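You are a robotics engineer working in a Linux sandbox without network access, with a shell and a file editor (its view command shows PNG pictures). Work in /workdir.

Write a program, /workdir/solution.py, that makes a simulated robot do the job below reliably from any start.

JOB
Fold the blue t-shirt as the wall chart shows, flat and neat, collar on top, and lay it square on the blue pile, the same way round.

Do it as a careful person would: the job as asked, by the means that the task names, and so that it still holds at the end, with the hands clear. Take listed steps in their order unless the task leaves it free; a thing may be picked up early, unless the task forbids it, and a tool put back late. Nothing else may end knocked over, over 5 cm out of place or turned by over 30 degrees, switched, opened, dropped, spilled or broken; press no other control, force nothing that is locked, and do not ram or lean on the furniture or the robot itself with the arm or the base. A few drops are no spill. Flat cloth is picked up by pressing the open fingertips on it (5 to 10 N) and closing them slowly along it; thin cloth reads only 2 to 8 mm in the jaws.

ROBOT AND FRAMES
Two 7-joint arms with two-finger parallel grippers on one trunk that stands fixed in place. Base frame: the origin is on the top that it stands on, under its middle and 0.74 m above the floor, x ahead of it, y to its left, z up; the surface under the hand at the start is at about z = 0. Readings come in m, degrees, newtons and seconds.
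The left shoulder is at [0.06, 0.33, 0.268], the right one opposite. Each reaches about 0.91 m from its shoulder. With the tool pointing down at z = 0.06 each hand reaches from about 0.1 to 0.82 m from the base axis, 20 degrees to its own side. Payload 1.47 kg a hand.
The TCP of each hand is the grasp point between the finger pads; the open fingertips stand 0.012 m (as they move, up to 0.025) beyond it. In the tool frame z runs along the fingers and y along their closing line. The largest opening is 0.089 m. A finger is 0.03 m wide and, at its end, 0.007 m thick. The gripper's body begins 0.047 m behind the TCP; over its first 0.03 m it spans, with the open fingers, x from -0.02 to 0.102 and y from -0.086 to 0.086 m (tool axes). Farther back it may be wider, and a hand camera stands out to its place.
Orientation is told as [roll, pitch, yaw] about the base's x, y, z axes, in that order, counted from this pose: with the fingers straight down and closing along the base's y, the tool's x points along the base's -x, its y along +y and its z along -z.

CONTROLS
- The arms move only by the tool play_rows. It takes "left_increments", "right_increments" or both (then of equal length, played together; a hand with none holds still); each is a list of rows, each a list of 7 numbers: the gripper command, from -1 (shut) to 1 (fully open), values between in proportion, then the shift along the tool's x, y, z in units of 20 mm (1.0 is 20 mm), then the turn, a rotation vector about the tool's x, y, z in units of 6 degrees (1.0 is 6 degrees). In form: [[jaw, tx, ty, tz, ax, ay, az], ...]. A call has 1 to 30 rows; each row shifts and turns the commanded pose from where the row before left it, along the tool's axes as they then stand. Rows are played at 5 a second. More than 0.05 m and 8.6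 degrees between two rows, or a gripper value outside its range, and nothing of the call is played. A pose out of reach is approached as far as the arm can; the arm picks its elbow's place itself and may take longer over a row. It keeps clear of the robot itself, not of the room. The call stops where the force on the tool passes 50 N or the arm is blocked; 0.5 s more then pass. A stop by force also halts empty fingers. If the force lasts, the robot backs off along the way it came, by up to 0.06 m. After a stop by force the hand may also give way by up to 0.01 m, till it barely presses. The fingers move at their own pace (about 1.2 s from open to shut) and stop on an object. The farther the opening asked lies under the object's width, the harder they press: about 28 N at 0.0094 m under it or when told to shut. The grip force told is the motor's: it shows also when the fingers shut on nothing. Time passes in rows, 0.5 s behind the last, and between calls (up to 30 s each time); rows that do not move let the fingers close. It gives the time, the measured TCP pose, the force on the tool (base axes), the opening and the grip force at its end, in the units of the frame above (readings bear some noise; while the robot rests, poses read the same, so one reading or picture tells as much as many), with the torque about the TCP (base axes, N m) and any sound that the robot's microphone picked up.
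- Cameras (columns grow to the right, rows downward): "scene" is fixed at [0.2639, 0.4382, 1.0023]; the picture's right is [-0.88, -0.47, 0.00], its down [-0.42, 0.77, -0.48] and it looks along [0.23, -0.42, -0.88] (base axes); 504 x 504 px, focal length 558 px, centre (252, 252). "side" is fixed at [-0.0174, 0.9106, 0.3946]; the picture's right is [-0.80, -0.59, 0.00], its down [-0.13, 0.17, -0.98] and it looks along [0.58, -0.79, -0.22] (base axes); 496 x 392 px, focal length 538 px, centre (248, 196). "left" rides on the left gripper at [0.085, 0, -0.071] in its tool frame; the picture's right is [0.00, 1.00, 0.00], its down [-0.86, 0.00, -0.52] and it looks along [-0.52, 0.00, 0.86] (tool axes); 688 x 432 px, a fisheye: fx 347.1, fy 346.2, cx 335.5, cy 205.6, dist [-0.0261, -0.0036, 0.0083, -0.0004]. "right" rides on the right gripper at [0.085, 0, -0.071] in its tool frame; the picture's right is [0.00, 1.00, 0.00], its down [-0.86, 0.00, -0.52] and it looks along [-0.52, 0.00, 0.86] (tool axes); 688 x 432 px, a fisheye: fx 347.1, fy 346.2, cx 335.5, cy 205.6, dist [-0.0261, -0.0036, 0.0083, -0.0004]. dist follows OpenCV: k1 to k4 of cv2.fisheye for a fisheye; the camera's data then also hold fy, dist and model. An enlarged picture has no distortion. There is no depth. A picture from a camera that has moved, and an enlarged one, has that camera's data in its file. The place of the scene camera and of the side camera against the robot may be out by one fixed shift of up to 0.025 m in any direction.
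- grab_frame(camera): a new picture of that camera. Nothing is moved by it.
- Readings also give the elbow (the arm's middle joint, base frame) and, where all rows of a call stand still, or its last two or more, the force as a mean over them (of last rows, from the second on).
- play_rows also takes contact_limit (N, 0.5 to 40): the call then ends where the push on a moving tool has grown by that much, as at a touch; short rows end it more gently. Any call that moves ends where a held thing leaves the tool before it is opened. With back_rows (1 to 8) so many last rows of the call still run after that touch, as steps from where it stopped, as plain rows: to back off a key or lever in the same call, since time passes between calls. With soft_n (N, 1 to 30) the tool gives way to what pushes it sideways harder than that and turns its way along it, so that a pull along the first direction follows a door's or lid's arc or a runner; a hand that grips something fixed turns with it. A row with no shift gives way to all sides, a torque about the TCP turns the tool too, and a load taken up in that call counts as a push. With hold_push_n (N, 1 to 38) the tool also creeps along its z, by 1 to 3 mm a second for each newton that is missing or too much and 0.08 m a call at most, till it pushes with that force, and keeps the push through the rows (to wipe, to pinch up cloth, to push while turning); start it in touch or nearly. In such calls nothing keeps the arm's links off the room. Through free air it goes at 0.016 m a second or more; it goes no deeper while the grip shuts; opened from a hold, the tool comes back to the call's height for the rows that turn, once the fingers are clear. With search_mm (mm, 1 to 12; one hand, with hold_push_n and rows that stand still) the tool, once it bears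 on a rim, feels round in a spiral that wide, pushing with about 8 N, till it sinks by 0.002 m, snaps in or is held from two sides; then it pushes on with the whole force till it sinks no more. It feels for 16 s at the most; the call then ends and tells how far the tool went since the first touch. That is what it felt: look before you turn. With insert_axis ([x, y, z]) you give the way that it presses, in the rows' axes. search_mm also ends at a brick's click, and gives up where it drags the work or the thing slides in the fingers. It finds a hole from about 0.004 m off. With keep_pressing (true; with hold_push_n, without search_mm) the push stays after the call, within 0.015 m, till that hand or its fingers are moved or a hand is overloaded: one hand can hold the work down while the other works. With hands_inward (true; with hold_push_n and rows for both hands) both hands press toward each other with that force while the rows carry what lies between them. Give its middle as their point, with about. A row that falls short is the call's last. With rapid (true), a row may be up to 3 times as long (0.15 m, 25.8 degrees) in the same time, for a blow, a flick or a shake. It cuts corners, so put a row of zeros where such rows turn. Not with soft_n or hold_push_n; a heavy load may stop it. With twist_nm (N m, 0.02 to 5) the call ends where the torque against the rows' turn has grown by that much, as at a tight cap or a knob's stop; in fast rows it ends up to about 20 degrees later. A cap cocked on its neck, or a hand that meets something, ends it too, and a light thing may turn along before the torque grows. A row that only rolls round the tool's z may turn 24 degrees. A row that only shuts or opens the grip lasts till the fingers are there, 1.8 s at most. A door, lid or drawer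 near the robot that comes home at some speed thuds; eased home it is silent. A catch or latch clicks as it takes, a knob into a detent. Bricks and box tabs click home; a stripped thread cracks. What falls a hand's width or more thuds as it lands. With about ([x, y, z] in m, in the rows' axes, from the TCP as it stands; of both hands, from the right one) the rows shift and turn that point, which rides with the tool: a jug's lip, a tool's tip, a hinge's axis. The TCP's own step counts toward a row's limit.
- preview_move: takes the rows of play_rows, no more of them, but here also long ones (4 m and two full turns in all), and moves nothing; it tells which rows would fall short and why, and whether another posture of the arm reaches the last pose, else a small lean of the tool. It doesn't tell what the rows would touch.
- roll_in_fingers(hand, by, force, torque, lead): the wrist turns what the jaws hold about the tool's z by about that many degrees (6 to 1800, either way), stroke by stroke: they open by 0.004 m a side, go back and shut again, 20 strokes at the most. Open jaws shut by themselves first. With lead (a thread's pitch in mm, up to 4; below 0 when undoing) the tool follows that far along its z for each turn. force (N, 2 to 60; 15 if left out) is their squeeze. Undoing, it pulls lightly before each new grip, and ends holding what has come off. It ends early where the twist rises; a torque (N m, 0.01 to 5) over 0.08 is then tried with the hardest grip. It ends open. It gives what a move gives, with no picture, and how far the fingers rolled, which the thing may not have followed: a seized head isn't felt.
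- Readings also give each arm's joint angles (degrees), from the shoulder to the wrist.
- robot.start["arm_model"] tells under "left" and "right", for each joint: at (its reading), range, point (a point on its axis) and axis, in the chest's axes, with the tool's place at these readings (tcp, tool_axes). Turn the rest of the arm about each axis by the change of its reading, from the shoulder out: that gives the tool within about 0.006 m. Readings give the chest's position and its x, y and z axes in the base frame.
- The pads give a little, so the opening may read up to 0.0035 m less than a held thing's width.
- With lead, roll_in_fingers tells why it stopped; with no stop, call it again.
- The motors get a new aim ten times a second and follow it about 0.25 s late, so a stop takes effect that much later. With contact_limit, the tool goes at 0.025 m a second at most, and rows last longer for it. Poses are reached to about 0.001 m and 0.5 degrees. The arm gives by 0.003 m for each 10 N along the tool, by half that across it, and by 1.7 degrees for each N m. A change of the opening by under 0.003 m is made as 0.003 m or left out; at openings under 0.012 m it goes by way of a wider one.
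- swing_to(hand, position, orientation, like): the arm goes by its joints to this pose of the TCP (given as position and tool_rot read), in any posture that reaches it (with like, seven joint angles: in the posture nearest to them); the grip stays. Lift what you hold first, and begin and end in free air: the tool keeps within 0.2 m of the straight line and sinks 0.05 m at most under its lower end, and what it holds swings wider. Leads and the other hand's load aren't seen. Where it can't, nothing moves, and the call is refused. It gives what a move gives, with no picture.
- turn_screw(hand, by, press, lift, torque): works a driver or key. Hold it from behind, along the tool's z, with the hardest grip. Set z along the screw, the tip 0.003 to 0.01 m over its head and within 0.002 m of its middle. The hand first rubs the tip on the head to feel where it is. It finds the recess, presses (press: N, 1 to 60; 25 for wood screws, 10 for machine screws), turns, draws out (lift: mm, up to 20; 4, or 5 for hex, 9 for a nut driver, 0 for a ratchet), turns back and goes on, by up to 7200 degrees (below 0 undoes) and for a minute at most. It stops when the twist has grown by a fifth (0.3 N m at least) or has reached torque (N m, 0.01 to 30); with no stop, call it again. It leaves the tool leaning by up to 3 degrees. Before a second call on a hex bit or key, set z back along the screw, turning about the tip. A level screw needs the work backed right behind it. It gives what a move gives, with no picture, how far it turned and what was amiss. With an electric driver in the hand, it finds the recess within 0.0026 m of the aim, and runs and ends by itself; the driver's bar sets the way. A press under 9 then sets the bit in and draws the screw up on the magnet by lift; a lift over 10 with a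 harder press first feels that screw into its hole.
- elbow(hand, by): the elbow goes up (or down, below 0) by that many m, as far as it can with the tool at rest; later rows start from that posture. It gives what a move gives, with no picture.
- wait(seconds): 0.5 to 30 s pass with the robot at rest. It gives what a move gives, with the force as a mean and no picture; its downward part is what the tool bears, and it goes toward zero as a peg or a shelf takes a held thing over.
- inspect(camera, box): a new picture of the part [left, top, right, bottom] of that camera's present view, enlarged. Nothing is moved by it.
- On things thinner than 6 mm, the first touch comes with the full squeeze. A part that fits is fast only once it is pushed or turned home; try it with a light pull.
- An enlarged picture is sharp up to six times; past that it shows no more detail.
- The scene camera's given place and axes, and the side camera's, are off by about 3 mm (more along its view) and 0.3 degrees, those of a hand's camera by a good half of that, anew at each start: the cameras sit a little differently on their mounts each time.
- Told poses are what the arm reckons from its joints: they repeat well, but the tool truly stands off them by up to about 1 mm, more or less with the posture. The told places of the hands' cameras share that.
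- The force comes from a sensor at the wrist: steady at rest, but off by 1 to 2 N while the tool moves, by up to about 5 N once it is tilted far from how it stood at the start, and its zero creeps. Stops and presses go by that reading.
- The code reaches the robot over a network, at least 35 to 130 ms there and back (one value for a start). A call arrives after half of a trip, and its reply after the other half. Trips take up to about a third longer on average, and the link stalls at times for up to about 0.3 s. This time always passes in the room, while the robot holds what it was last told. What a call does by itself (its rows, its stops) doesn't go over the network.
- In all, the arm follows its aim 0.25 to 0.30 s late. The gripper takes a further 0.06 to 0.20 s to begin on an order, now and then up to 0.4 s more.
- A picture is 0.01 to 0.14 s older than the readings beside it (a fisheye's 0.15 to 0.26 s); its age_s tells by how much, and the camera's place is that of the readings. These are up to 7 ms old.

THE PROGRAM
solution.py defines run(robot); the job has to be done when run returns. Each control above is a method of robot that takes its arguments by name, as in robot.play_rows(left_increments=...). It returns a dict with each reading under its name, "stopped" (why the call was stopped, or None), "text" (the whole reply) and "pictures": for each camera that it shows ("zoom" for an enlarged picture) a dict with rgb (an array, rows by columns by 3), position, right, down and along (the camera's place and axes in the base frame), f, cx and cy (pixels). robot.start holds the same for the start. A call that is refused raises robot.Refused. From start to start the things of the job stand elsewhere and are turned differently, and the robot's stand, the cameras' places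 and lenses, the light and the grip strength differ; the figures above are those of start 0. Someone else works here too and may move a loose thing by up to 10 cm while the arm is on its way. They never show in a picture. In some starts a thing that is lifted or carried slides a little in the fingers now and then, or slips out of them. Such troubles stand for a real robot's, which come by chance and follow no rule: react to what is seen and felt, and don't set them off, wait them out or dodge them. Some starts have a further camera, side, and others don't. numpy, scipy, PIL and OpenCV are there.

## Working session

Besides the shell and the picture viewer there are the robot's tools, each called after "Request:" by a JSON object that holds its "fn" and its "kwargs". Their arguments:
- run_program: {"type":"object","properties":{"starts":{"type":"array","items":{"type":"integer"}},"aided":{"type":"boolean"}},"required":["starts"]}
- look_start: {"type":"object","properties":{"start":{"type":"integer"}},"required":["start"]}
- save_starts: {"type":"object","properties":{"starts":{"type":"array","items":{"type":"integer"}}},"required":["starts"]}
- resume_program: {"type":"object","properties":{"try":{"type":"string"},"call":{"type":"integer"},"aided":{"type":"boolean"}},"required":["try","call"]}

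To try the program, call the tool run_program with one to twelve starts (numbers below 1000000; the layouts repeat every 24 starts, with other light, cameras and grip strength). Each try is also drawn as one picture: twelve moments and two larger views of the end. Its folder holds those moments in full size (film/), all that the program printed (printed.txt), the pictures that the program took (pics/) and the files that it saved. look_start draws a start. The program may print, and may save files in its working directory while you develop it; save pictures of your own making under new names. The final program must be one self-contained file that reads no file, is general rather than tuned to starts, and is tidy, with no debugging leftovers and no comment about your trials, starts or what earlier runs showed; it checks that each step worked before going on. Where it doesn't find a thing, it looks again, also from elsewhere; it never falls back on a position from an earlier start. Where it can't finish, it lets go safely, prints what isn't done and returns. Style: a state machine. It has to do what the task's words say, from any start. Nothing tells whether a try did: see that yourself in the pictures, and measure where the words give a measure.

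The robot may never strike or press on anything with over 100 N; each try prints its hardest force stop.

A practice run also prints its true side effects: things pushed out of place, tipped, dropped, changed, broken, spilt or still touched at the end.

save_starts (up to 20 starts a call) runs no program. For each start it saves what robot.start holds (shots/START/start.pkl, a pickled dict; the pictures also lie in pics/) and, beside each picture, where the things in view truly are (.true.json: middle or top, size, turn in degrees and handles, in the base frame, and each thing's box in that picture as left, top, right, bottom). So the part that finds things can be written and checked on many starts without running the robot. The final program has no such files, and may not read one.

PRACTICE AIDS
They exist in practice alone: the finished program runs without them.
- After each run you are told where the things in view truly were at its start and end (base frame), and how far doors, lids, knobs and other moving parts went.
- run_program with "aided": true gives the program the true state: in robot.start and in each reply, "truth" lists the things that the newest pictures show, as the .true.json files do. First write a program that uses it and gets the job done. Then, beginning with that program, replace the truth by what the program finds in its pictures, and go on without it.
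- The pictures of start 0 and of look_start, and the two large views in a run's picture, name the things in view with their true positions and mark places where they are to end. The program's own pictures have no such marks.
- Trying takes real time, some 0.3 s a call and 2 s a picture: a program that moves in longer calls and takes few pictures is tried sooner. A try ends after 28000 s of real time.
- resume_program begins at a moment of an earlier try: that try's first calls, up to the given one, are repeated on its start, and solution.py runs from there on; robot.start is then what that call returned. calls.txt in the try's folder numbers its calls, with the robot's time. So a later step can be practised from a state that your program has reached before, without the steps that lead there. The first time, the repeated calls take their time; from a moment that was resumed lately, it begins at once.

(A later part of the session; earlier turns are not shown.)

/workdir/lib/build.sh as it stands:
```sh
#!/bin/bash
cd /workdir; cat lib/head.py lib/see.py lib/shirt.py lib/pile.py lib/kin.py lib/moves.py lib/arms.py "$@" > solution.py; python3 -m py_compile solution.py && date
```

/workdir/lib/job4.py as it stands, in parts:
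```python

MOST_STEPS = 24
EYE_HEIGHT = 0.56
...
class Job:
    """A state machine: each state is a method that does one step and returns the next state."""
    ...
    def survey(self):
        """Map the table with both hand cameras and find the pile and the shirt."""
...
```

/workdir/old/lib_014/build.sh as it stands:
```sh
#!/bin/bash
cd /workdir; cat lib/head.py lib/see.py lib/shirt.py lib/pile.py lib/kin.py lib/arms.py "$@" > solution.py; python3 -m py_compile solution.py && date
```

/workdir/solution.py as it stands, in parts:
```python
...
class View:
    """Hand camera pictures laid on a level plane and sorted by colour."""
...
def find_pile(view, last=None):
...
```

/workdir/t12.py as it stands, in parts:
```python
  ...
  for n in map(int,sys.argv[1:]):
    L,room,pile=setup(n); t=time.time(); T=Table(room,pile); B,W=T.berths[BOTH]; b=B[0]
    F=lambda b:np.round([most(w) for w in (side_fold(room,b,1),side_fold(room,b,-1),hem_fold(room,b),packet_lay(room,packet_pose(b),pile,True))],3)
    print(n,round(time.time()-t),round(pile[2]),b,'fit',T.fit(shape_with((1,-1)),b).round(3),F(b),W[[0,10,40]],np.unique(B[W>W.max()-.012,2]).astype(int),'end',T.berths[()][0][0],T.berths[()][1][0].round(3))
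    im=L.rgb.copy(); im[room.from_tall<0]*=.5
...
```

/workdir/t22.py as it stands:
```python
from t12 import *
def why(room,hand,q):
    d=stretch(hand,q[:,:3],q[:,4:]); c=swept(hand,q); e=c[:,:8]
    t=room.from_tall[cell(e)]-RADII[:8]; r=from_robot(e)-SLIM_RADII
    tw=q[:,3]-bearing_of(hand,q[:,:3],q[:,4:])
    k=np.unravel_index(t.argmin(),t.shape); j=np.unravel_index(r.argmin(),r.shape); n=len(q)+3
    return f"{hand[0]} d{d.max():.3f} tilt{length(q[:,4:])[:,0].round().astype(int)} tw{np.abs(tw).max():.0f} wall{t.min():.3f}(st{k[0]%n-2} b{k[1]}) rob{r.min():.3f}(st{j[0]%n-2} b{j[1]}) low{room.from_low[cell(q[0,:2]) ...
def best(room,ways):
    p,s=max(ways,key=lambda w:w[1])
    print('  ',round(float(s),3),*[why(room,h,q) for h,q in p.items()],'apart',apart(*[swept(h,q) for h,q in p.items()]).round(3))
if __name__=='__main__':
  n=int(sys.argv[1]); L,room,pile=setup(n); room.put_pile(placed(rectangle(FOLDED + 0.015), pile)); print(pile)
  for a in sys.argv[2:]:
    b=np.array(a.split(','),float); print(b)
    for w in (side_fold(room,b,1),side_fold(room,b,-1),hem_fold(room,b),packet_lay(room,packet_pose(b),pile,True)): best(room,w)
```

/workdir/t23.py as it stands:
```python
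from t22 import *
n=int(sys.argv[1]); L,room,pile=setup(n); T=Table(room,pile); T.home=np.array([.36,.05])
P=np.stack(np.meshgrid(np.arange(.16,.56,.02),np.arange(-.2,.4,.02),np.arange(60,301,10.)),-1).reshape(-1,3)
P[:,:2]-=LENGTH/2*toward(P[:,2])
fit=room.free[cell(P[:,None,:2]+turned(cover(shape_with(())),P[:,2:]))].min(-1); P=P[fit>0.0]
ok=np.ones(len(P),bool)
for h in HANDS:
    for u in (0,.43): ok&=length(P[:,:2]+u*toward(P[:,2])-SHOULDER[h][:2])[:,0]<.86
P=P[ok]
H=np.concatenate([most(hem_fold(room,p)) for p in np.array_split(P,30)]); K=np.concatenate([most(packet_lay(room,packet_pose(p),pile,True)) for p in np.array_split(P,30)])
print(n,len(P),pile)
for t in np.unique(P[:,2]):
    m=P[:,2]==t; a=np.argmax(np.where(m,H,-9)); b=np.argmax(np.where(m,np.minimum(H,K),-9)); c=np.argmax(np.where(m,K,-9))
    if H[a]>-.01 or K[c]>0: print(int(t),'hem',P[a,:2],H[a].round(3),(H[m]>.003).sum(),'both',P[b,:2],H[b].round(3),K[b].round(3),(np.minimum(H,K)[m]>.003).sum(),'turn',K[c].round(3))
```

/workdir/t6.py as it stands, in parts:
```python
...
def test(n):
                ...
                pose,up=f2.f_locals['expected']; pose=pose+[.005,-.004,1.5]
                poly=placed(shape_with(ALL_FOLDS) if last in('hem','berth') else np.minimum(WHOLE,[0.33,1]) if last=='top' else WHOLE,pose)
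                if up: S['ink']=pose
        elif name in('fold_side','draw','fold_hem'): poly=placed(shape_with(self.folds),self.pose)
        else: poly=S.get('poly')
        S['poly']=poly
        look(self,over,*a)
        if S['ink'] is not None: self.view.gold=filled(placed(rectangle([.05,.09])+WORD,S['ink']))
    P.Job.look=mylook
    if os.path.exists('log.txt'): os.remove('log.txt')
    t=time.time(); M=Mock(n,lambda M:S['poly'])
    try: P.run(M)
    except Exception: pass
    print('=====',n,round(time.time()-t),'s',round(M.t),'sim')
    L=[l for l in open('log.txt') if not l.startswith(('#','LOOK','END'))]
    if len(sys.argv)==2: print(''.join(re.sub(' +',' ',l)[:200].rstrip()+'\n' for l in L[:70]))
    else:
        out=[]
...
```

```bash
cd /workdir; (OMP_NUM_THREADS=1 OPENBLAS_NUM_THREADS=1 python3 t6.py 1 11 0 4 > /tmp/m1.txt 2>&1 &  OMP_NUM_THREADS=1 OPENBLAS_NUM_THREADS=1 python3 t6.py 16 8 2 19 > /tmp/m2.txt 2>&1; wait); cat /tmp/m1.txt /tmp/m2.txt
```

```text
Not done: the shirt does not lie neatly folded on the pile after many attempts
===== 1 82 s 692 sim
str | spread | side | hem | side | str | spread | side | hem | side | str | spread | side | hem | side | str | spread | side | hem | side | str | spread
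===== 11 112 s 270 sim
str | spread | top | berth[ .28 -.09 89.934] | side 1 -.06 | side -1 -.054 | DRAW (0, -1) [ .284 -.113 91.71 ] [ .309 -.098 91.71 ] -.042 | hem | DRAW (-1, 0) [ .31 -.095 91.905] [ .485 -.133 121.905] -.006 | TURN | ONPILE
===== 0 51 s 275 sim
str | spread | top | berth[ .58 .213 17.03 ] | side 1 .016 | DRAW (0, 1) [ .604 .205 171.61 ] [ .592 .173 186.61 ] -.017 | side -1 -.003 | hem | DRAW (0, -1) [ .59 .171 -173.335] [ .586 .246 -165.835] -.002 | TURN | ONPILE
===== 4 54 s 252 sim
str | spread | top | berth[ .561 .25 179.428] | side 1 .002 | DRAW (0, 1) [ .584 .246 -178.14 ] [ .528 .14 -178.14 ] -.002 | side -1 .014 | hem | TURN | ONPILE
Not done: the shirt does not lie neatly folded on the pile after many attempts
===== 16 75 s 688 sim
str | spread | top | side | side | side | side | side | side | side | side | side | side | side | side | side | side | side | side | side | side | side
===== 8 100 s 311 sim
str | spread | top | berth[ .54 -.11 9.009] | side 1 -.099 | DRAW (0, 1) [ .542 -.134 91.499] [ .513 -.148 98.999] -.075 | side -1 -.056 | hem | DRAW (0, -1) [ .509 -.145 98.75 ] [ .762 -.059 128.75 ] -.061 | DRAW (0, 1) [ .761 -.058 128.662] [ .805 -.066 151.162] -.009 | TURN | ONPILE
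===== 2 73 s 283 sim
str | spread | top | berth[ .463 .201 21.42 ] | side 1 .0 | side -1 -.026 | DRAW (0, 1) [ .486 .205 -148.279] [ .472 .138 -14.779] -.008 | hem | DRAW (-1, 0) [ .471 .139 -14.912] [ .604 .076 -163.412] -.002 | TURN | ONPILE
===== 19 51 s 244 sim
str | spread | top | berth[ .602 .157 16.073] | side 1 .02 | DRAW (0, 1) [ .623 .144 161.418] [ .606 .114 176.418] -.001 | side -1 .032 | hem | TURN | ONPILE
```

```bash
cd /workdir; (OMP_NUM_THREADS=1 python3 t6.py 1 > /tmp/m1.txt 2>&1 &  OMP_NUM_THREADS=1 python3 t6.py 16 > /tmp/m2.txt 2>&1; wait); head -32 /tmp/m1.txt | cut -c1-190; head -32 /tmp/m2.txt | cut -c1-190; python3 t12.py 2>/dev/null; sed -i 's/T.berths\[BOTH\]/T.berths[ALL_FOLDS]/; s/packet_lay(room,packet_pose(b),pile,True)/turn_over(room,b,pile)/; s/shape_with((1,-1))/shape_with(ALL_FOLDS)/' t12.py t22.py; sed -i 's/packet_lay(room,packet_pose(p),pile,True)/turn_over(room,p,pile)/; s/shape_with(())/shape_with((0,))/' t23.py
```

```text
Not done: the shirt does not lie neatly folded on the pile after many attempts
===== 1 80 s 692 sim
BERTHS () 1000 [ 0.28 0.43 270. ] -0.000 | [ 0.3 0.35 260. ] -0.000 | [ 0.54 0.13 210. ] -0.009 |
BERTHS (0,) 998 [ 0.36 0.19 250. ] -0.001 | [ 0.32 0.17 250. ] -0.009 | [ 0.16 -0.09 60. ] -0.085 |
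BERTHS (1, 0) 778 [ 0.4 0.31 230. ] -0.019 | [ 0.3 0.35 250. ] -0.027 | [ 0.14 0.31 300. ] -0.073 |
BERTHS (-1, 0) 833 [ 0.44 0.21 230. ] -0.015 | [ 0.44 0.29 230. ] -0.026 | [ 0.12 -0.17 80. ] -0.081 |
BERTHS (1, -1, 0) 983 [ 0.44 0.27 220. ] -0.041 | [ 0.42 0.25 220. ] -0.079 | [ 0.16 -0.05 60. ] -0.136 |
PILE MOVED [ 0.484 -0.111 69.347] [ 0.484 -0.085 69.304]
BERTHS () 1000 [ 0.38 0.31 250. ] -0.000 | [ 0.28 0.39 260. ] -0.000 | [ 0.52 0.21 220. ] -0.012 |
BERTHS (0,) 939 [ 0.36 0.19 250. ] -0.002 | [ 0.36 0.23 240. ] -0.012 | [ 0.14 -0.19 70. ] -0.092 |
BERTHS (1, 0) 707 [ 0.28 0.37 250. ] -0.023 | [ 0.22 0.33 260. ] -0.039 | [ 0.42 0.21 220. ] -0.089 |
BERTHS (-1, 0) 793 [ 0.44 0.23 230. ] -0.024 | [ 0.42 0.21 240. ] -0.037 | [ 0.52 0.15 200. ] -0.097 |
BERTHS (1, -1, 0) 1000 [ 0.44 0.29 220. ] -0.050 | [ 0.42 0.21 220. ] -0.100 | [ 0.14 -0.01 60. ] -0.163 |
JUDGE unknown [] 0.23
STRING left [0.28 0.143] [ 0.32 0.33 -110. ] 0.026
JUDGE unknown [] 0.475
RELAY spread [ 0.164 -0.077] [0.318 0.333] [ 0.3 -0.01 120. ] -0.009
JUDGE 0.6 [ 0.231 -0.171 80.823] down False 0 parts [0.08 0.99 0.01 1. ] hems [0.005 0.155] [ 0.316 -0.236] sleeves [0.323 0.242] [ 0.321 -0.24 ]
 option side 1 1 False 0.028 -0.103 [ 0.18 0.29 -40. ]
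 option side 1 -1 False 0.028 -1.088 [ 0.22 0.29 290. ]
RELAY side [0.067 0.177] [ 0.095 -0.123] [ 0.18 0.29 -40. ] -0.103 expect (array([ 0.145, 0.043, 35.527]), np.False_) turns [[-85.0, -2.0, 22.0], [-130.0, -7.0, 7.0]] [[5.0, -26.0, -2.0], [-
JUDGE 0.93 [ 0.15 0.039 37.147] down True 0 parts [0.99 0.99 0.97 1. ] hems [0.004 0.154] [ 0.004 -0.155] sleeves [0.321 0.244] [ 0.321 -0.242]
 shortfall 0.067
 option hem 0 1 False -0.056 -0.059 [ 0.16 -0.15 70. ]
 option hem 0 -1 False -0.056 -0.055 [ 0.38 0.23 230. ]
RELAY hem [0.084 0.161] [ 0.25 -0.058] [ 0.38 0.23 230. ] -0.055 expect (array([ 0.393, 0.246, -130.081]), np.True_) turns [[-53.0, -10.0, 14.0], [-40.0, -8.0, 0.0]] [[127.0, 0.0, 0.0], [140
JUDGE 0.76 [ 0.398 0.242 -128.062] up True 1140 parts [0.99 0.73 1. 0.99] hems [0.005 0.154] [ 0.001 -0.153] sleeves [0.346 0.196] [ 0.359 -0.201]
 option hem 0 1 False -0.016 -0.204 [ 0.1 0.27 -50. ]
 option hem 0 -1 True -0.016 -1.045 [ 0.442 0.24 210.796]
 option hem 1 1 False -0.016 -0.2 [ 0.16 -0.15 70. ]
 option hem 1 -1 False -0.016 -0.193 [ 0.44 0.25 210. ]
 option side 0 1 False 0.053 -0.094 [ 0.2 0.27 -60. ]
Not done: the shirt does not lie neatly folded on the pile after many attempts
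===== 16 77 s 688 sim
BERTHS () 1000 [ 0.66 0.11 180. ] -0.000 | [ 0.6 0.07 170. ] -0.000 | [ 0.64 0.01 160. ] -0.007 |
BERTHS (0,) 998 [ 0.36 0.21 240. ] -0.003 | [ 0.5 0.13 200. ] -0.018 | [ 0.54 0.13 180. ] -0.216 |
BERTHS (1, 0) 973 [ 0.48 0.21 200. ] -0.031 | [ 0.42 0.27 220. ] -0.046 | [ 0.16 0.31 290. ] -0.090 |
BERTHS (-1, 0) 974 [ 0.46 0.19 220. ] -0.013 | [ 0.42 0.25 230. ] -0.031 | [ 0.52 0.09 200. ] -0.089 |
BERTHS (1, -1, 0) 994 [ 0.46 0.21 210. ] -0.050 | [ 0.42 0.21 210. ] -0.095 | [ 0.16 0.33 280. ] -0.142 |
PILE MOVED [ 0.486 -0.104 17.75 ] [ 0.486 -0.078 18.117]
BERTHS () 1000 [ 0.62 0.13 180. ] -0.000 | [ 0.56 0.13 190. ] -0.002 | [ 0.6 0.13 170. ] -0.011 |
BERTHS (0,) 967 [ 0.36 0.23 240. ] -0.011 | [ 0.38 0.19 240. ] -0.040 | [ 0.42 0.29 240. ] -0.235 |
BERTHS (1, 0) 932 [ 0.36 0.37 230. ] -0.047 | [ 0.3 0.25 240. ] -0.064 | [ 0.44 0.31 200. ] -0.108 |
BERTHS (-1, 0) 940 [ 0.42 0.23 230. ] -0.029 | [ 0.52 0.19 210. ] -0.053 | [ 0.14 -0.25 90. ] -0.108 |
BERTHS (1, -1, 0) 1000 [ 0.44 0.23 210. ] -0.075 | [ 0.38 0.23 230. ] -0.119 | [ 0.16 -0.07 300. ] -0.169 |
JUDGE unknown [] 0.232
STRING right [0.307 0.069] [ 0.36 -0.29 120. ] 0.028
JUDGE unknown [] 0.475
RELAY spread [ 0.366 -0.29 ] [0.149 0.092] [ 0.3 -0.01 120. ] -0.005
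JUDGE 0.6 [ 0.475 -0.03 159.389] down False 0 parts [0.09 0. 0.98 1. ] hems [0.318 0.237] [ 0.006 -0.155] sleeves [0.322 0.239] [ 0.321 -0.242]
 option top 1 1 False 0.006 -0.078 [ 0.16 0.23 -60. ]
 option top 1 -1 False 0.006 -0.075 [ 0.34 -0.01 180. ]
 option side 0 1 False 0.029 -0.088 [ 0.16 0.25 -60. ]
 option side 0 -1 False 0.029 -1.097 [ 0.34 0.35 250. ]
 option side 1 1 False 0.029 -0.095 [ 0.12 0.21 -30. ]
 option side 1 -1 False 0.029 -0.101 [ 0.44 0.21 200. ]
RELAY top [0.255 0.286] [ 0.098 -0.117] [ 0.34 -0.01 180. ] -0.075 expect (array([ 0.021, -0.008, -0.724]), np.True_) turns [[-21.0, -11.0, 4.0], [-0.0, 0.0, 0.0]] [[69.0, -4.0, -9.0], [90.0
JUDGE 0.68 [ 0.025 -0.012 0.862] up True 1169 parts [0.99 1. 1. 0. ] hems [0.001 0.157] [ 0.003 -0.154] sleeves [0.321 0.241] [ 0.319 -0.242]
 option side 1 1 False 0.023 -0.087 [ 0.12 0.21 -30. ]
 option side 1 -1 False 0.023 -0.154 [ 0.32 0.27 240. ]
 option side 0 1 False 0.027 -0.092 [ 0.16 0.25 -60. ]
 option side 0 -1 False 0.027 -0.097 [ 0.34 0.29 240. ]
 option side 1 1 False 0.027 -0.096 [ 0.04 -0.03 10. ]
 option side 1 -1 False 0.027 -1.095 [ 0.44 0.21 200. ]
```

```bash
cd /workdir; sed -i 's/^MOST_STEPS = 24/MOST_STEPS = 20/' lib/job4.py; lib/build.sh lib/job4.py; cp solution.py old/solution_018.py
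python3 - <<'EOF'
s=open('/workdir/t6.py').read()
s=s.replace("    P.Job.look=mylook\n","    P.Job.look=mylook; P.Job.follow_pile=lambda self,p:None\n    fp=P.find_pile; true=find_pile(View(survey(n)[:2],0.04)); P.find_pile=lambda v,l=None:true.copy()\n")
open('/workdir/t6.py','w').write(s)
EOF
(OMP_NUM_THREADS=1 nice python3 t6.py 1 16 0 2 4 6 8 11 19 20 21 22 > /tmp/m1.txt 2>&1 &)
```

```text
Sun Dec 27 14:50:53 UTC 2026
```

Request:
{"fn": "run_program", "kwargs": {"starts": [48,49,50,51,52,53,54,55,56,57,60,62], "aided": true}}

```text
start 48: the program ran to its end; ended at 622 s after 313 calls; force stops 0; side effects: none; picture: runs/018_start48/film.png
truly, at the start (base frame, m): blue t-shirt middle [0.367, 0.143, 0.022], its own corners (two of the hem, then the upper outer ends) [[0.368, 0.174, 0.001], [0.345, 0.155, 0.002], [0.385, 0.087, 0.001], [0.284, 0.175, 0.006]], the middle of its top edge [0.448, 0.139, 0.012], 25% lying open; folded blue t-shirt middle [0.416, -0.092, 0.031], turned -121.0 degrees; folded blue t-shirt middle [0.424, -0.09, 0.01], turned -124.0 degrees; star paperweight middle [0.205, 0.521, 0.008], turned -82.0 degrees; heart paperweight middle [0.113, 0.521, 0.008], turned -100.0 degrees
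truly, at the end (base frame, m): blue t-shirt middle [0.444, 0.289, 0.011], its own corners (two of the hem, then the upper outer ends) [[0.395, 0.087, 0.004], [0.364, 0.104, 0.002], [0.422, 0.361, 0.001], [0.404, 0.368, 0.042]], the middle of its top edge [0.449, 0.428, 0.029], 67% lying open; small hour marker middle [0.303, -0.322, 0.012], turned -90.0 degrees; large hour marker middle [0.258, -0.322, 0.012], turned -90.0 degrees; small hour marker middle [0.213, -0.322, 0.012], turned -90.0 degrees; small hour marker middle [0.303, -0.367, 0.012], turned -90.0 degrees; small hour marker middle [0.258, -0.367, 0.012], turned -90.0 degrees; folded blue t-shirt middle [0.416, -0.092, 0.031], turned -121.0 degrees; minute hand middle [0.396, -0.326, 0.004], turned -82.0 degrees; large hour marker middle [0.213, -0.367, 0.012], turned -90.0 degrees; large hour marker middle [0.303, -0.412, 0.012], turned -90.0 degrees; marker holder middle [0.258, -0.389, 0.004], turned -90.0 degrees; small hour marker middle [0.258, -0.412, 0.012], turned -90.0 degrees; hour hand middle [0.387, -0.392, 0.004], turned -82.0 degrees; small hour marker middle [0.213, -0.412, 0.012], turned -90.0 degrees; folded blue t-shirt middle [0.424, -0.09, 0.01], turned -124.0 degrees; small hour marker middle [0.303, -0.457, 0.012], turned -90.0 degrees
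truly, parts that move: teal mailer right lid wing turns from 90 (shut) to 0 (open) degrees: 0 at the start, 0 to 0 on the way, 0 at the end; teal mailer right back ear turns from 90 (shut) to 0 (open) degrees: 0 at the start, 0 to 0 on the way, 0 at the end; teal mailer tuck flap turns from 90 (shut) to 0 (open) degrees: -0 at the start, -0 to -0 on the way, -0 at the end; teal mailer lid turns from 90 (shut) to 0 (open) degrees: -0 at the start, -0 to -0 on the way, -0 at the end; teal mailer right inner wall turns from 90 (shut) to 0 (open) degrees: 0 at the start, 0 to 0 on the way, 0 at the end; teal mailer right wall top turns from 90 (shut) to 0 (open) degrees: 0 at the start, 0 to 0 on the way, 0 at the end; teal mailer right outer wall turns from 90 (shut) to 0 (open) degrees: -0 at the start, -0 to -0 on the way, -0 at the end; teal mailer back wall turns from 90 (shut) to 0 (open) degrees: -0 at the start, -0 to -0 on the way, -0 at the end
Not done: the shirt does not lie neatly folded on the pile after many attempts

start 49: the program ran to its end; ended at 363 s after 205 calls; force stops 0; side effects: none; picture: runs/018_start49/film.png
truly, at the start (base frame, m): blue t-shirt middle [0.223, 0.091, 0.022], its own corners (two of the hem, then the upper outer ends) [[0.204, 0.115, 0.001], [0.198, 0.086, 0.002], [0.272, 0.059, 0.001], [0.139, 0.063, 0.006]], the middle of its top edge [0.288, 0.14, 0.012], 25% lying open; folded blue t-shirt middle [0.488, -0.092, 0.031], turned -21.0 degrees; folded blue t-shirt middle [0.488, -0.082, 0.01], turned -23.0 degrees; minute hand middle [0.616, -0.269, 0.004], turned -37.0 degrees; small hour marker middle [0.548, -0.331, 0.012], turned -45.0 degrees; large hour marker middle [0.516, -0.363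, 0.012], turned -45.0 degrees
truly, at the end (base frame, m): blue t-shirt middle [0.479, -0.108, 0.056], its own corners (two of the hem, then the upper outer ends) [[0.446, 0.012, 0.046], [0.575, -0.052, 0.053], [0.498, -0.066, 0.057], [0.549, -0.105, 0.06]], the middle of its top edge [0.515, -0.003, 0.043], 27% lying open; folded blue t-shirt middle [0.488, -0.092, 0.031], turned -21.0 degrees
truly, parts that move: teal mailer right inner wall turns from 90 (shut) to 0 (open) degrees: 0 at the start, 0 to 0 on the way, 0 at the end; teal mailer right wall top turns from 90 (shut) to 0 (open) degrees: 0 at the start, 0 to 0 on the way, 0 at the end; teal mailer right lid wing turns from 90 (shut) to 0 (open) degrees: 0 at the start, 0 to 0 on the way, 0 at the end; teal mailer right back ear turns from 90 (shut) to 0 (open) degrees: 0 at the start, 0 to 0 on the way, 0 at the end; teal mailer right outer wall turns from 90 (shut) to 0 (open) degrees: -0 at the start, -0 to -0 on the way, -0 at the end; teal mailer tuck flap turns from 90 (shut) to 0 (open) degrees: -0 at the start, -0 to -0 on the way, -0 at the end; teal mailer lid turns from 90 (shut) to 0 (open) degrees: -0 at the start, -0 to -0 on the way, -0 at the end

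start 50: the program ran to its end; ended at 575 s after 303 calls; force stops 0; side effects: pressed on wally- with the arm or base; picture: runs/018_start50/film.png
truly, at the start (base frame, m): blue t-shirt middle [0.26, 0.074, 0.022], its own corners (two of the hem, then the upper outer ends) [[0.231, 0.085, 0.001], [0.241, 0.057, 0.002], [0.318, 0.072, 0.001], [0.202, 0.007, 0.006]], the middle of its top edge [0.29, 0.149, 0.012], 25% lying open; folded blue t-shirt middle [0.538, -0.122, 0.031], turned -57.0 degrees; folded blue t-shirt middle [0.546, -0.116, 0.01], turned -59.0 degrees
truly, at the end (base frame, m): blue t-shirt middle [0.239, 0.118, 0.008], its own corners (two of the hem, then the upper outer ends) [[0.415, 0.264, 0.015], [0.438, 0.205, 0.01], [0.118, 0.097, 0.012], [0.143, 0.035, 0.014]], the middle of its top edge [0.074, 0.01, 0.002], 53% lying open
truly, parts that move: teal mailer right inner wall turns from 90 (shut) to 0 (open) degrees: 0 at the start, 0 to 0 on the way, 0 at the end; teal mailer right wall top turns from 90 (shut) to 0 (open) degrees: 0 at the start, 0 to 0 on the way, 0 at the end; teal mailer right lid wing turns from 90 (shut) to 0 (open) degrees: 0 at the start, 0 to 0 on the way, 0 at the end; teal mailer right back ear turns from 90 (shut) to 0 (open) degrees: 0 at the start, 0 to 0 on the way, 0 at the end; teal mailer right outer wall turns from 90 (shut) to 0 (open) degrees: -0 at the start, -0 to -0 on the way, -0 at the end
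Not done: the shirt does not lie neatly folded on the pile after many attempts

start 51: the program ran to its end; ended at 626 s after 312 calls; force stops 0; side effects: none; picture: runs/018_start51/film.png
truly, at the start (base frame, m): blue t-shirt middle [0.43, 0.158, 0.022], its own corners (two of the hem, then the upper outer ends) [[0.42, 0.188, 0.001], [0.405, 0.162, 0.002], [0.466, 0.113, 0.001], [0.342, 0.16, 0.006]], the middle of its top edge [0.507, 0.183, 0.012], 24% lying open; folded blue t-shirt middle [0.306, -0.183, 0.031], turned -61.0 degrees; folded blue t-shirt middle [0.312, -0.178, 0.01], turned -64.0 degrees; star paperweight middle [0.255, 0.421, 0.008], turned -82.0 degrees; heart paperweight middle [0.163, 0.421, 0.008], turned -100.0 degrees
truly, at the end (base frame, m): blue t-shirt middle [0.395, 0.124, 0.005], its own corners (two of the hem, then the upper outer ends) [[0.627, 0.255, 0.007], [0.58, 0.049, 0.006], [0.248, 0.048, 0.005], [0.306, 0.34, 0.01]], the middle of its top edge [0.198, 0.106, 0.002], 78% lying open; folded blue t-shirt middle [0.306, -0.183, 0.031], turned -61.0 degrees; folded blue t-shirt middle [0.312, -0.178, 0.01], turned -64.0 degrees; large hour marker middle [0.308, -0.421, 0.012], turned -90.0 degrees; small hour marker middle [0.263, -0.421, 0.012], turned -90.0 degrees; small hour marker middle [0.353, -0.421, 0.012], turned -90.0 degrees; star paperweight middle [0.255, 0.421, 0.008], turned -82.0 degrees; heart paperweight middle [0.163, 0.421, 0.008], turned -100.0 degrees
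truly, parts that move: teal mailer right lid wing turns from 90 (shut) to 0 (open) degrees: 0 at the start, 0 to 0 on the way, 0 at the end; teal mailer right back ear turns from 90 (shut) to 0 (open) degrees: 0 at the start, 0 to 0 on the way, 0 at the end; teal mailer tuck flap turns from 90 (shut) to 0 (open) degrees: -0 at the start, -0 to -0 on the way, -0 at the end; teal mailer lid turns from 90 (shut) to 0 (open) degrees: -0 at the start, -0 to -0 on the way, -0 at the end; teal mailer right inner wall turns from 90 (shut) to 0 (open) degrees: 0 at the start, 0 to 0 on the way, 0 at the end; teal mailer right wall top turns from 90 (shut) to 0 (open) degrees: 0 at the start, 0 to 0 on the way, 0 at the end; teal mailer right outer wall turns from 90 (shut) to 0 (open) degrees: -0 at the start, -0 to -0 on the way, -0 at the end; teal mailer back wall turns from 90 (shut) to 0 (open) degrees: -0 at the start, -0 to -0 on the way, -0 at the end
Not done: the shirt does not lie neatly folded on the pile after many attempts

start 52: the program ran to its end; ended at 614 s after 318 calls; force stops 0; side effects: none; picture: runs/018_start52/film.png
truly, at the start (base frame, m): blue t-shirt middle [0.335, 0.138, 0.022], its own corners (two of the hem, then the upper outer ends) [[0.336, 0.169, 0.001], [0.313, 0.15, 0.002], [0.352, 0.082, 0.001], [0.252, 0.17, 0.006]], the middle of its top edge [0.416, 0.134, 0.012], 24% lying open; folded blue t-shirt middle [0.266, -0.102, 0.031], turned -86.0 degrees; folded blue t-shirt middle [0.278, -0.096, 0.01], turned -89.0 degrees; star paperweight middle [0.155, 0.521, 0.008], turned -82.0 degrees; heart paperweight middle [0.063, 0.521, 0.008], turned -100.0 degrees
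truly, at the end (base frame, m): blue t-shirt middle [0.353, 0.262, 0.006], its own corners (two of the hem, then the upper outer ends) [[0.581, 0.389, 0.01], [0.57, 0.19, 0.011], [0.262, 0.251, 0.016], [0.222, 0.35, 0.016]], the middle of its top edge [0.164, 0.251, 0.002], 69% lying open; folded blue t-shirt middle [0.266, -0.102, 0.031], turned -86.0 degrees; small hour marker middle [0.253, -0.321, 0.012], turned -90.0 degrees; large hour marker middle [0.208, -0.321, 0.012], turned -90.0 degrees; minute hand middle [0.346, -0.326, 0.004], turned -82.0 degrees; small hour marker middle [0.253, -0.366, 0.012], turned -90.0 degrees; folded blue t-shirt middle [0.278, -0.096, 0.01], turned -89.0 degrees; small hour marker middle [0.208, -0.366, 0.012], turned -90.0 degrees; small hour marker middle [0.163, -0.321, 0.012], turned -90.0 degrees; hour hand middle [0.337, -0.392, 0.004], turned -82.0 degrees; large hour marker middle [0.253, -0.411, 0.012], turned -90.0 degrees; large hour marker middle [0.163, -0.366, 0.012], turned -90.0 degrees; marker holder middle [0.208, -0.389, 0.004], turned -90.0 degrees; small hour marker middle [0.208, -0.411, 0.012], turned -90.0 degrees
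truly, parts that move: teal mailer right lid wing turns from 90 (shut) to 0 (open) degrees: 0 at the start, 0 to 0 on the way, 0 at the end; teal mailer right back ear turns from 90 (shut) to 0 (open) degrees: 0 at the start, 0 to 0 on the way, 0 at the end; teal mailer tuck flap turns from 90 (shut) to 0 (open) degrees: -0 at the start, -0 to -0 on the way, -0 at the end; teal mailer lid turns from 90 (shut) to 0 (open) degrees: -0 at the start, -0 to -0 on the way, -0 at the end; teal mailer right inner wall turns from 90 (shut) to 0 (open) degrees: 0 at the start, 0 to 0 on the way, 0 at the end; teal mailer right wall top turns from 90 (shut) to 0 (open) degrees: 0 at the start, 0 to 0 on the way, 0 at the end; teal mailer right outer wall turns from 90 (shut) to 0 (open) degrees: -0 at the start, -0 to -0 on the way, -0 at the end; teal mailer back wall turns from 90 (shut) to 0 (open) degrees: -0 at the start, -0 to -0 on the way, -0 at the end
Not done: the shirt does not lie neatly folded on the pile after many attempts

start 53: the program ran to its end; ended at 524 s after 285 calls; force stops 0; side effects: none; picture: runs/018_start53/film.png
truly, at the start (base frame, m): blue t-shirt middle [0.425, 0.044, 0.022], its own corners (two of the hem, then the upper outer ends) [[0.423, 0.075, 0.001], [0.402, 0.054, 0.002], [0.448, -0.009, 0.001], [0.34, 0.068, 0.006]], the middle of its top edge [0.506, 0.048, 0.012], 24% lying open; folded blue t-shirt middle [0.368, -0.229, 0.031], turned -78.0 degrees; star paperweight middle [0.205, 0.421, 0.008], turned -82.0 degrees; folded blue t-shirt middle [0.379, -0.217, 0.01], turned -81.0 degrees; teal mailer right lid wing middle [0.263, 0.632, 0.002], turned to 0.0 degrees (shut 90.0, open 0.0);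 heart paperweight middle [0.113, 0.421, 0.008], turned -100.0 degrees; mailer leaflet middle [0.557, 0.746, 0.133], turned -90.0 degrees
truly, at the end (base frame, m): blue t-shirt middle [0.36, -0.239, 0.057], its own corners (two of the hem, then the upper outer ends) [[0.425, -0.13, 0.043], [0.421, -0.295, 0.056], [0.413, -0.204, 0.059], [0.409, -0.255, 0.057]], the middle of its top edge [0.472, -0.212, 0.043], 29% lying open; folded blue t-shirt middle [0.368, -0.229, 0.031], turned -78.0 degrees; folded blue t-shirt middle [0.379, -0.217, 0.01], turned -81.0 degrees; small hour marker middle [0.303, -0.422, 0.012], turned -90.0 degrees; large hour marker middle [0.258, -0.422, 0.012], turned -90.0 degrees; small hour marker middle [0.213, -0.422, 0.012], turned -90.0 degrees; star paperweight middle [0.205, 0.421, 0.008], turned -82.0 degrees
truly, parts that move: teal mailer right lid wing turns from 90 (shut) to 0 (open) degrees: 0 at the start, 0 to 0 on the way, 0 at the end; teal mailer right back ear turns from 90 (shut) to 0 (open) degrees: 0 at the start, 0 to 0 on the way, 0 at the end; teal mailer tuck flap turns from 90 (shut) to 0 (open) degrees: -0 at the start, -0 to -0 on the way, -0 at the end; teal mailer lid turns from 90 (shut) to 0 (open) degrees: -0 at the start, -0 to -0 on the way, -0 at the end; teal mailer right inner wall turns from 90 (shut) to 0 (open) degrees: 0 at the start, 0 to 0 on the way, 0 at the end; teal mailer right wall top turns from 90 (shut) to 0 (open) degrees: 0 at the start, 0 to 0 on the way, 0 at the end; teal mailer right outer wall turns from 90 (shut) to 0 (open) degrees: -0 at the start, -0 to -0 on the way, -0 at the end; teal mailer back wall turns from 90 (shut) to 0 (open) degrees: -0 at the start, -0 to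 -0 on the way, -0 at the end

start 54: the program ran to its end; ended at 660 s after 322 calls; force stops 0; side effects: none; picture: runs/018_start54/film.png
truly, at the start (base frame, m): blue t-shirt middle [0.451, 0.229, 0.022], its own corners (two of the hem, then the upper outer ends) [[0.442, 0.259, 0.001], [0.426, 0.234, 0.002], [0.485, 0.182, 0.001], [0.362, 0.234, 0.006]], the middle of its top edge [0.529, 0.251, 0.012], 24% lying open; star paperweight middle [0.255, 0.521, 0.008], turned -82.0 degrees; heart paperweight middle [0.163, 0.521, 0.008], turned -100.0 degrees; folded blue t-shirt middle [0.248, -0.057, 0.031], turned -95.0 degrees; folded blue t-shirt middle [0.258, -0.06, 0.01], turned -98.0 degrees; teal mailer right lid wing middle [0.312, 0.732, 0.002], turned to 0.0 degrees (shut 90.0, open 0.0); teal mailer right back ear middle [0.214, 0.723, 0.002], turned to 0.0 degrees (shut 90.0, open 0.0); teal mailer right inner wall middle [0.118, 0.632, 0.002], turned to 0.0 degrees (shut 90.0, open 0.0)
truly, at the end (base frame, m): blue t-shirt middle [0.37, 0.266, 0.005], its own corners (two of the hem, then the upper outer ends) [[0.605, 0.381, 0.024], [0.575, 0.101, 0.01], [0.247, 0.062, 0.021], [0.247, 0.387, 0.012]], the middle of its top edge [0.176, 0.292, 0.002], 89% lying open; large hour marker middle [0.308, -0.321, 0.012], turned -90.0 degrees; small hour marker middle [0.263, -0.321, 0.012], turned -90.0 degrees; small hour marker middle [0.353, -0.321, 0.012], turned -90.0 degrees; small hour marker middle [0.308, -0.366, 0.012], turned -90.0 degrees; large hour marker middle [0.263, -0.366, 0.012], turned -90.0 degrees; small hour marker middle [0.353, -0.366, 0.012], turned -90.0 degrees; folded blue t-shirt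 middle [0.248, -0.057, 0.031], turned -95.0 degrees; marker holder middle [0.308, -0.389, 0.004], turned -90.0 degrees; small hour marker middle [0.308, -0.411, 0.012], turned -90.0 degrees; small hour marker middle [0.263, -0.411, 0.012], turned -90.0 degrees; large hour marker middle [0.353, -0.411, 0.012], turned -90.0 degrees; minute hand middle [0.446, -0.326, 0.004], turned -82.0 degrees; folded blue t-shirt middle [0.258, -0.06, 0.01], turned -98.0 degrees; large hour marker middle [0.308, -0.456, 0.012], turned -90.0 degrees; hour hand middle [0.437, -0.392, 0.004], turned -82.0 degrees
truly, parts that move: teal mailer right lid wing turns from 90 (shut) to 0 (open) degrees: 0 at the start, 0 to 0 on the way, 0 at the end; teal mailer right back ear turns from 90 (shut) to 0 (open) degrees: 0 at the start, 0 to 0 on the way, 0 at the end; teal mailer right inner wall turns from 90 (shut) to 0 (open) degrees: 0 at the start, 0 to 0 on the way, 0 at the end; teal mailer tuck flap turns from 90 (shut) to 0 (open) degrees: -0 at the start, -0 to -0 on the way, -0 at the end; teal mailer lid turns from 90 (shut) to 0 (open) degrees: -0 at the start, -0 to -0 on the way, -0 at the end; teal mailer right wall top turns from 90 (shut) to 0 (open) degrees: 0 at the start, 0 to 0 on the way, 0 at the end; teal mailer right outer wall turns from 90 (shut) to 0 (open) degrees: -0 at the start, -0 to -0 on the way, -0 at the end; teal mailer back wall turns from 90 (shut) to 0 (open) degrees: -0 at the start, -0 to -0 on the way, -0 at the end
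Not done: the shirt does not lie neatly folded on the pile after many attempts

start 55: the program ran to its end; ended at 486 s after 257 calls; force stops 0; side effects: none; picture: runs/018_start55/film.png
truly, at the start (base frame, m): blue t-shirt middle [0.415, 0.044, 0.022], its own corners (two of the hem, then the upper outer ends) [[0.423, 0.075, 0.001], [0.396, 0.061, 0.002], [0.421, -0.013, 0.001], [0.342, 0.094, 0.006]], the middle of its top edge [0.494, 0.024, 0.012], 24% lying open; star paperweight middle [0.255, 0.421, 0.008], turned -82.0 degrees; folded blue t-shirt middle [0.314, -0.188, 0.031], turned -102.0 degrees; folded blue t-shirt middle [0.324, -0.189, 0.01], turned -105.0 degrees; heart paperweight middle [0.163, 0.421, 0.008], turned -100.0 degrees
truly, at the end (base frame, m): blue t-shirt middle [0.318, -0.186, 0.05], its own corners (two of the hem, then the upper outer ends) [[0.415, -0.105, 0.018], [0.367, -0.294, 0.004], [0.377, -0.235, 0.047], [0.389, -0.172, 0.058]], the middle of its top edge [0.424, -0.209, 0.047], 35% lying open; folded blue t-shirt middle [0.314, -0.188, 0.031], turned -102.0 degrees; folded blue t-shirt middle [0.324, -0.189, 0.01], turned -105.0 degrees; large hour marker middle [0.308, -0.421, 0.012], turned -90.0 degrees; small hour marker middle [0.263, -0.421, 0.012], turned -90.0 degrees; small hour marker middle [0.353, -0.421, 0.012], turned -90.0 degrees; star paperweight middle [0.255, 0.421, 0.008], turned -82.0 degrees; heart paperweight middle [0.163, 0.421, 0.008], turned -100.0 degrees
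truly, parts that move: teal mailer right lid wing turns from 90 (shut) to 0 (open) degrees: 0 at the start, 0 to 0 on the way, 0 at the end; teal mailer right back ear turns from 90 (shut) to 0 (open) degrees: 0 at the start, 0 to 0 on the way, 0 at the end; teal mailer right inner wall turns from 90 (shut) to 0 (open) degrees: 0 at the start, 0 to 0 on the way, 0 at the end; teal mailer right wall top turns from 90 (shut) to 0 (open) degrees: 0 at the start, 0 to 0 on the way, 0 at the end; teal mailer tuck flap turns from 90 (shut) to 0 (open) degrees: -0 at the start, -0 to -0 on the way, -0 at the end; teal mailer lid turns from 90 (shut) to 0 (open) degrees: -0 at the start, -0 to -0 on the way, -0 at the end; teal mailer right outer wall turns from 90 (shut) to 0 (open) degrees: -0 at the start, -0 to -0 on the way, -0 at the end; teal mailer back wall turns from 90 (shut) to 0 (open) degrees: -0 at the start, -0 to -0 on the way, -0 at the end

start 56: the program ran to its end; ended at 490 s after 243 calls; force stops 0; side effects: none; picture: runs/018_start56/film.png
truly, at the start (base frame, m): blue t-shirt middle [0.342, 0.313, 0.022], its own corners (two of the hem, then the upper outer ends) [[0.35, 0.344, 0.001], [0.323, 0.33, 0.002], [0.347, 0.256, 0.001], [0.269, 0.363, 0.006]], the middle of its top edge [0.42, 0.292, 0.012], 25% lying open; folded blue t-shirt middle [0.234, 0.021, 0.031], turned -66.0 degrees; folded blue t-shirt middle [0.241, 0.028, 0.01], turned -68.0 degrees; star paperweight middle [0.255, 0.621, 0.008], turned -82.0 degrees; small hour marker middle [0.353, -0.221, 0.012], turned -90.0 degrees; large hour marker middle [0.308, -0.221, 0.012], turned -90.0 degrees; minute hand middle [0.446, -0.226, 0.004],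 turned -82.0 degrees; heart paperweight middle [0.163, 0.621, 0.008], turned -100.0 degrees; small hour marker middle [0.263, -0.221, 0.012], turned -90.0 degrees
truly, at the end (base frame, m): blue t-shirt middle [0.205, 0.009, 0.056], its own corners (two of the hem, then the upper outer ends) [[0.27, 0.087, 0.068], [0.298, -0.001, 0.057], [0.205, 0.065, 0.06], [0.241, -0.028, 0.049]], the middle of its top edge [0.297, 0.074, 0.047], 27% lying open; large hour marker middle [0.308, -0.221, 0.012], turned -90.0 degrees; small hour marker middle [0.308, -0.266, 0.012], turned -90.0 degrees; small hour marker middle [0.263, -0.221, 0.012], turned -90.0 degrees; large hour marker middle [0.263, -0.266, 0.012], turned -90.0 degrees; small hour marker middle [0.353, -0.221, 0.012], turned -90.0 degrees; small hour marker middle [0.353, -0.266, 0.012], turned -90.0 degrees; small hour marker middle [0.308, -0.311, 0.012], turned -90.0 degrees; small hour marker middle [0.263, -0.311, 0.012], turned -90.0 degrees; large hour marker middle [0.353, -0.311, 0.012], turned -90.0 degrees; marker holder middle [0.308, -0.289, 0.004], turned -90.0 degrees; large hour marker middle [0.308, -0.356, 0.012], turned -90.0 degrees; small hour marker middle [0.263, -0.356, 0.012], turned -90.0 degrees; small hour marker middle [0.353, -0.356, 0.012], turned -90.0 degrees; minute hand middle [0.446, -0.226, 0.004], turned -82.0 degrees; hour hand middle [0.437, -0.292, 0.004], turned -82.0 degrees
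truly, parts that move: teal mailer right lid wing turns from 90 (shut) to 0 (open) degrees: 0 at the start, 0 to 0 on the way, 0 at the end; teal mailer right back ear turns from 90 (shut) to 0 (open) degrees: 0 at the start, 0 to 0 on the way, 0 at the end; teal mailer right inner wall turns from 90 (shut) to 0 (open) degrees: 0 at the start, 0 to 0 on the way, 0 at the end; teal mailer right wall top turns from 90 (shut) to 0 (open) degrees: 0 at the start, 0 to 0 on the way, 0 at the end; teal mailer right outer wall turns from 90 (shut) to 0 (open) degrees: -0 at the start, -0 to -0 on the way, -0 at the end; teal mailer tuck flap turns from 90 (shut) to 0 (open) degrees: -0 at the start, -0 to -0 on the way, -0 at the end; teal mailer lid turns from 90 (shut) to 0 (open) degrees: -0 at the start, -0 to -0 on the way, -0 at the end; teal mailer right front ear turns from 90 (shut) to 0 (open) degrees: -0 at the start, -0 to -0 on the way, -0 at the end

start 57: the program ran to its end; ended at 293 s after 164 calls; force stops 0; side effects: none; picture: runs/018_start57/film.png
truly, at the start (base frame, m): blue t-shirt middle [0.415, 0.069, 0.022], its own corners (two of the hem, then the upper outer ends) [[0.409, 0.1, 0.001], [0.39, 0.076, 0.002], [0.443, 0.019, 0.001], [0.327, 0.083, 0.006]], the middle of its top edge [0.494, 0.083, 0.012], 25% lying open; folded blue t-shirt middle [0.352, -0.251, 0.031], turned -68.0 degrees; folded blue t-shirt middle [0.36, -0.243, 0.01], turned -71.0 degrees; star paperweight middle [0.255, 0.421, 0.008], turned -82.0 degrees; heart paperweight middle [0.163, 0.421, 0.008], turned -100.0 degrees; minute hand middle [0.446, -0.426, 0.004], turned -82.0 degrees; small hour marker middle [0.353, -0.422, 0.012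], turned -90.0 degrees
truly, at the end (base frame, m): blue t-shirt middle [0.358, -0.255, 0.048], its own corners (two of the hem, then the upper outer ends) [[0.386, -0.104, 0.006], [0.47, -0.318, 0.011], [0.476, -0.264, 0.042], [0.393, -0.184, 0.046]], the middle of its top edge [0.46, -0.211, 0.042], 33% lying open; folded blue t-shirt middle [0.352, -0.251, 0.031], turned -68.0 degrees; folded blue t-shirt middle [0.36, -0.243, 0.01], turned -71.0 degrees; large hour marker middle [0.308, -0.422, 0.012], turned -90.0 degrees; small hour marker middle [0.263, -0.422, 0.012], turned -90.0 degrees; small hour marker middle [0.353, -0.422, 0.012], turned -90.0 degrees; star paperweight middle [0.255, 0.421, 0.008], turned -82.0 degrees; heart paperweight middle [0.163, 0.421, 0.008], turned -100.0 degrees
truly, parts that move: teal mailer right lid wing turns from 90 (shut) to 0 (open) degrees: 0 at the start, 0 to 0 on the way, 0 at the end; teal mailer right back ear turns from 90 (shut) to 0 (open) degrees: 0 at the start, 0 to 0 on the way, 0 at the end; teal mailer tuck flap turns from 90 (shut) to 0 (open) degrees: -0 at the start, -0 to -0 on the way, -0 at the end; teal mailer right inner wall turns from 90 (shut) to 0 (open) degrees: 0 at the start, 0 to 0 on the way, 0 at the end; teal mailer right wall top turns from 90 (shut) to 0 (open) degrees: 0 at the start, 0 to 0 on the way, 0 at the end; teal mailer lid turns from 90 (shut) to 0 (open) degrees: -0 at the start, -0 to -0 on the way, -0 at the end; teal mailer right outer wall turns from 90 (shut) to 0 (open) degrees: -0 at the start, -0 to -0 on the way, -0 at the end; teal mailer back wall turns from 90 (shut) to 0 (open) degrees: -0 at the start, -0 to -0 on the way, -0 at the end

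start 60: the program ran to its end; ended at 626 s after 326 calls; force stops 0; side effects: none; picture: runs/018_start60/film.png
truly, at the start (base frame, m): blue t-shirt middle [0.391, 0.065, 0.022], its own corners (two of the hem, then the upper outer ends) [[0.382, 0.095, 0.001], [0.366, 0.07, 0.002], [0.423, 0.017, 0.001], [0.302, 0.072, 0.006]], the middle of its top edge [0.469, 0.085, 0.012], 25% lying open; folded blue t-shirt middle [0.285, -0.182, 0.031], turned -95.0 degrees; folded blue t-shirt middle [0.295, -0.184, 0.01], turned -98.0 degrees; star paperweight middle [0.205, 0.421, 0.008], turned -82.0 degrees
truly, at the end (base frame, m): blue t-shirt middle [0.299, 0.217, 0.012], its own corners (two of the hem, then the upper outer ends) [[0.51, 0.232, 0.004], [0.488, 0.064, 0.002], [0.242, 0.153, 0.001], [0.195, 0.396, 0.001]], the middle of its top edge [0.137, 0.252, 0.011], 70% lying open; folded blue t-shirt middle [0.285, -0.182, 0.031], turned -95.0 degrees; folded blue t-shirt middle [0.295, -0.184, 0.01], turned -98.0 degrees; small hour marker middle [0.303, -0.422, 0.012], turned -90.0 degrees; large hour marker middle [0.258, -0.422, 0.012], turned -90.0 degrees; star paperweight middle [0.205, 0.421, 0.008], turned -82.0 degrees; small hour marker middle [0.213, -0.422, 0.012], turned -90.0 degrees
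truly, parts that move: teal mailer right lid wing turns from 90 (shut) to 0 (open) degrees: 0 at the start, 0 to 0 on the way, 0 at the end; teal mailer right back ear turns from 90 (shut) to 0 (open) degrees: 0 at the start, 0 to 0 on the way, 0 at the end; teal mailer tuck flap turns from 90 (shut) to 0 (open) degrees: -0 at the start, -0 to -0 on the way, -0 at the end; teal mailer right inner wall turns from 90 (shut) to 0 (open) degrees: 0 at the start, 0 to 0 on the way, 0 at the end; teal mailer lid turns from 90 (shut) to 0 (open) degrees: -0 at the start, -0 to -0 on the way, -0 at the end; teal mailer right wall top turns from 90 (shut) to 0 (open) degrees: 0 at the start, 0 to 0 on the way, 0 at the end; teal mailer right outer wall turns from 90 (shut) to 0 (open) degrees: -0 at the start, -0 to -0 on the way, -0 at the end; teal mailer back wall turns from 90 (shut) to 0 (open) degrees: -0 at the start, -0 to -0 on the way, -0 at the end
Not done: the shirt does not lie neatly folded on the pile after many attempts

start 62: the program ran to its end; ended at 618 s after 325 calls; force stops 0; side effects: none; picture: runs/018_start62/film.png
truly, at the start (base frame, m): blue t-shirt middle [0.479, 0.136, 0.022], its own corners (two of the hem, then the upper outer ends) [[0.47, 0.166, 0.001], [0.454, 0.14, 0.002], [0.513, 0.089, 0.001], [0.39, 0.14, 0.006]], the middle of its top edge [0.557, 0.158, 0.012], 24% lying open; folded blue t-shirt middle [0.317, -0.242, 0.031], turned -100.0 degrees; folded blue t-shirt middle [0.327, -0.244, 0.01], turned -103.0 degrees; star paperweight middle [0.255, 0.421, 0.008], turned -82.0 degrees; heart paperweight middle [0.163, 0.421, 0.008], turned -100.0 degrees; teal mailer right lid wing middle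 [0.313, 0.632, 0.002], turned to 0.0 degrees (shut 90.0, open 0.0); small hour marker middle [0.353, -0.422, 0.012], turned -90.0 degrees; large hour marker middle [0.308, -0.422, 0.012], turned -90.0 degrees; minute hand middle [0.446, -0.426, 0.004], turned -82.0 degrees; small hour marker middle [0.263, -0.422, 0.012], turned -90.0 degrees
truly, at the end (base frame, m): blue t-shirt middle [0.334, 0.105, 0.008], its own corners (two of the hem, then the upper outer ends) [[0.432, 0.296, 0.002], [0.257, 0.323, 0.002], [0.336, 0.018, 0.009], [0.519, 0.0, 0.007]], the middle of its top edge [0.27, -0.082, 0.002], 70% lying open; folded blue t-shirt middle [0.317, -0.242, 0.031], turned -100.0 degrees; folded blue t-shirt middle [0.327, -0.244, 0.01], turned -103.0 degrees; large hour marker middle [0.308, -0.422, 0.012], turned -90.0 degrees; small hour marker middle [0.263, -0.422, 0.012], turned -90.0 degrees; small hour marker middle [0.353, -0.422, 0.012], turned -90.0 degrees; star paperweight middle [0.255, 0.421, 0.008], turned -82.0 degrees; heart paperweight middle [0.163, 0.421, 0.008], turned -100.0 degrees
truly, parts that move: teal mailer right lid wing turns from 90 (shut) to 0 (open) degrees: 0 at the start, 0 to 0 on the way, 0 at the end; teal mailer right back ear turns from 90 (shut) to 0 (open) degrees: 0 at the start, 0 to 0 on the way, 0 at the end; teal mailer right inner wall turns from 90 (shut) to 0 (open) degrees: 0 at the start, 0 to 0 on the way, 0 at the end; teal mailer tuck flap turns from 90 (shut) to 0 (open) degrees: -0 at the start, -0 to -0 on the way, -0 at the end; teal mailer right wall top turns from 90 (shut) to 0 (open) degrees: 0 at the start, 0 to 0 on the way, 0 at the end; teal mailer lid turns from 90 (shut) to 0 (open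) degrees: -0 at the start, -0 to -0 on the way, -0 at the end; teal mailer right outer wall turns from 90 (shut) to 0 (open) degrees: -0 at the start, -0 to -0 on the way, -0 at the end; teal mailer back wall turns from 90 (shut) to 0 (open) degrees: -0 at the start, -0 to -0 on the way, -0 at the end
Not done: the shirt does not lie neatly folded on the pile after many attempts
```

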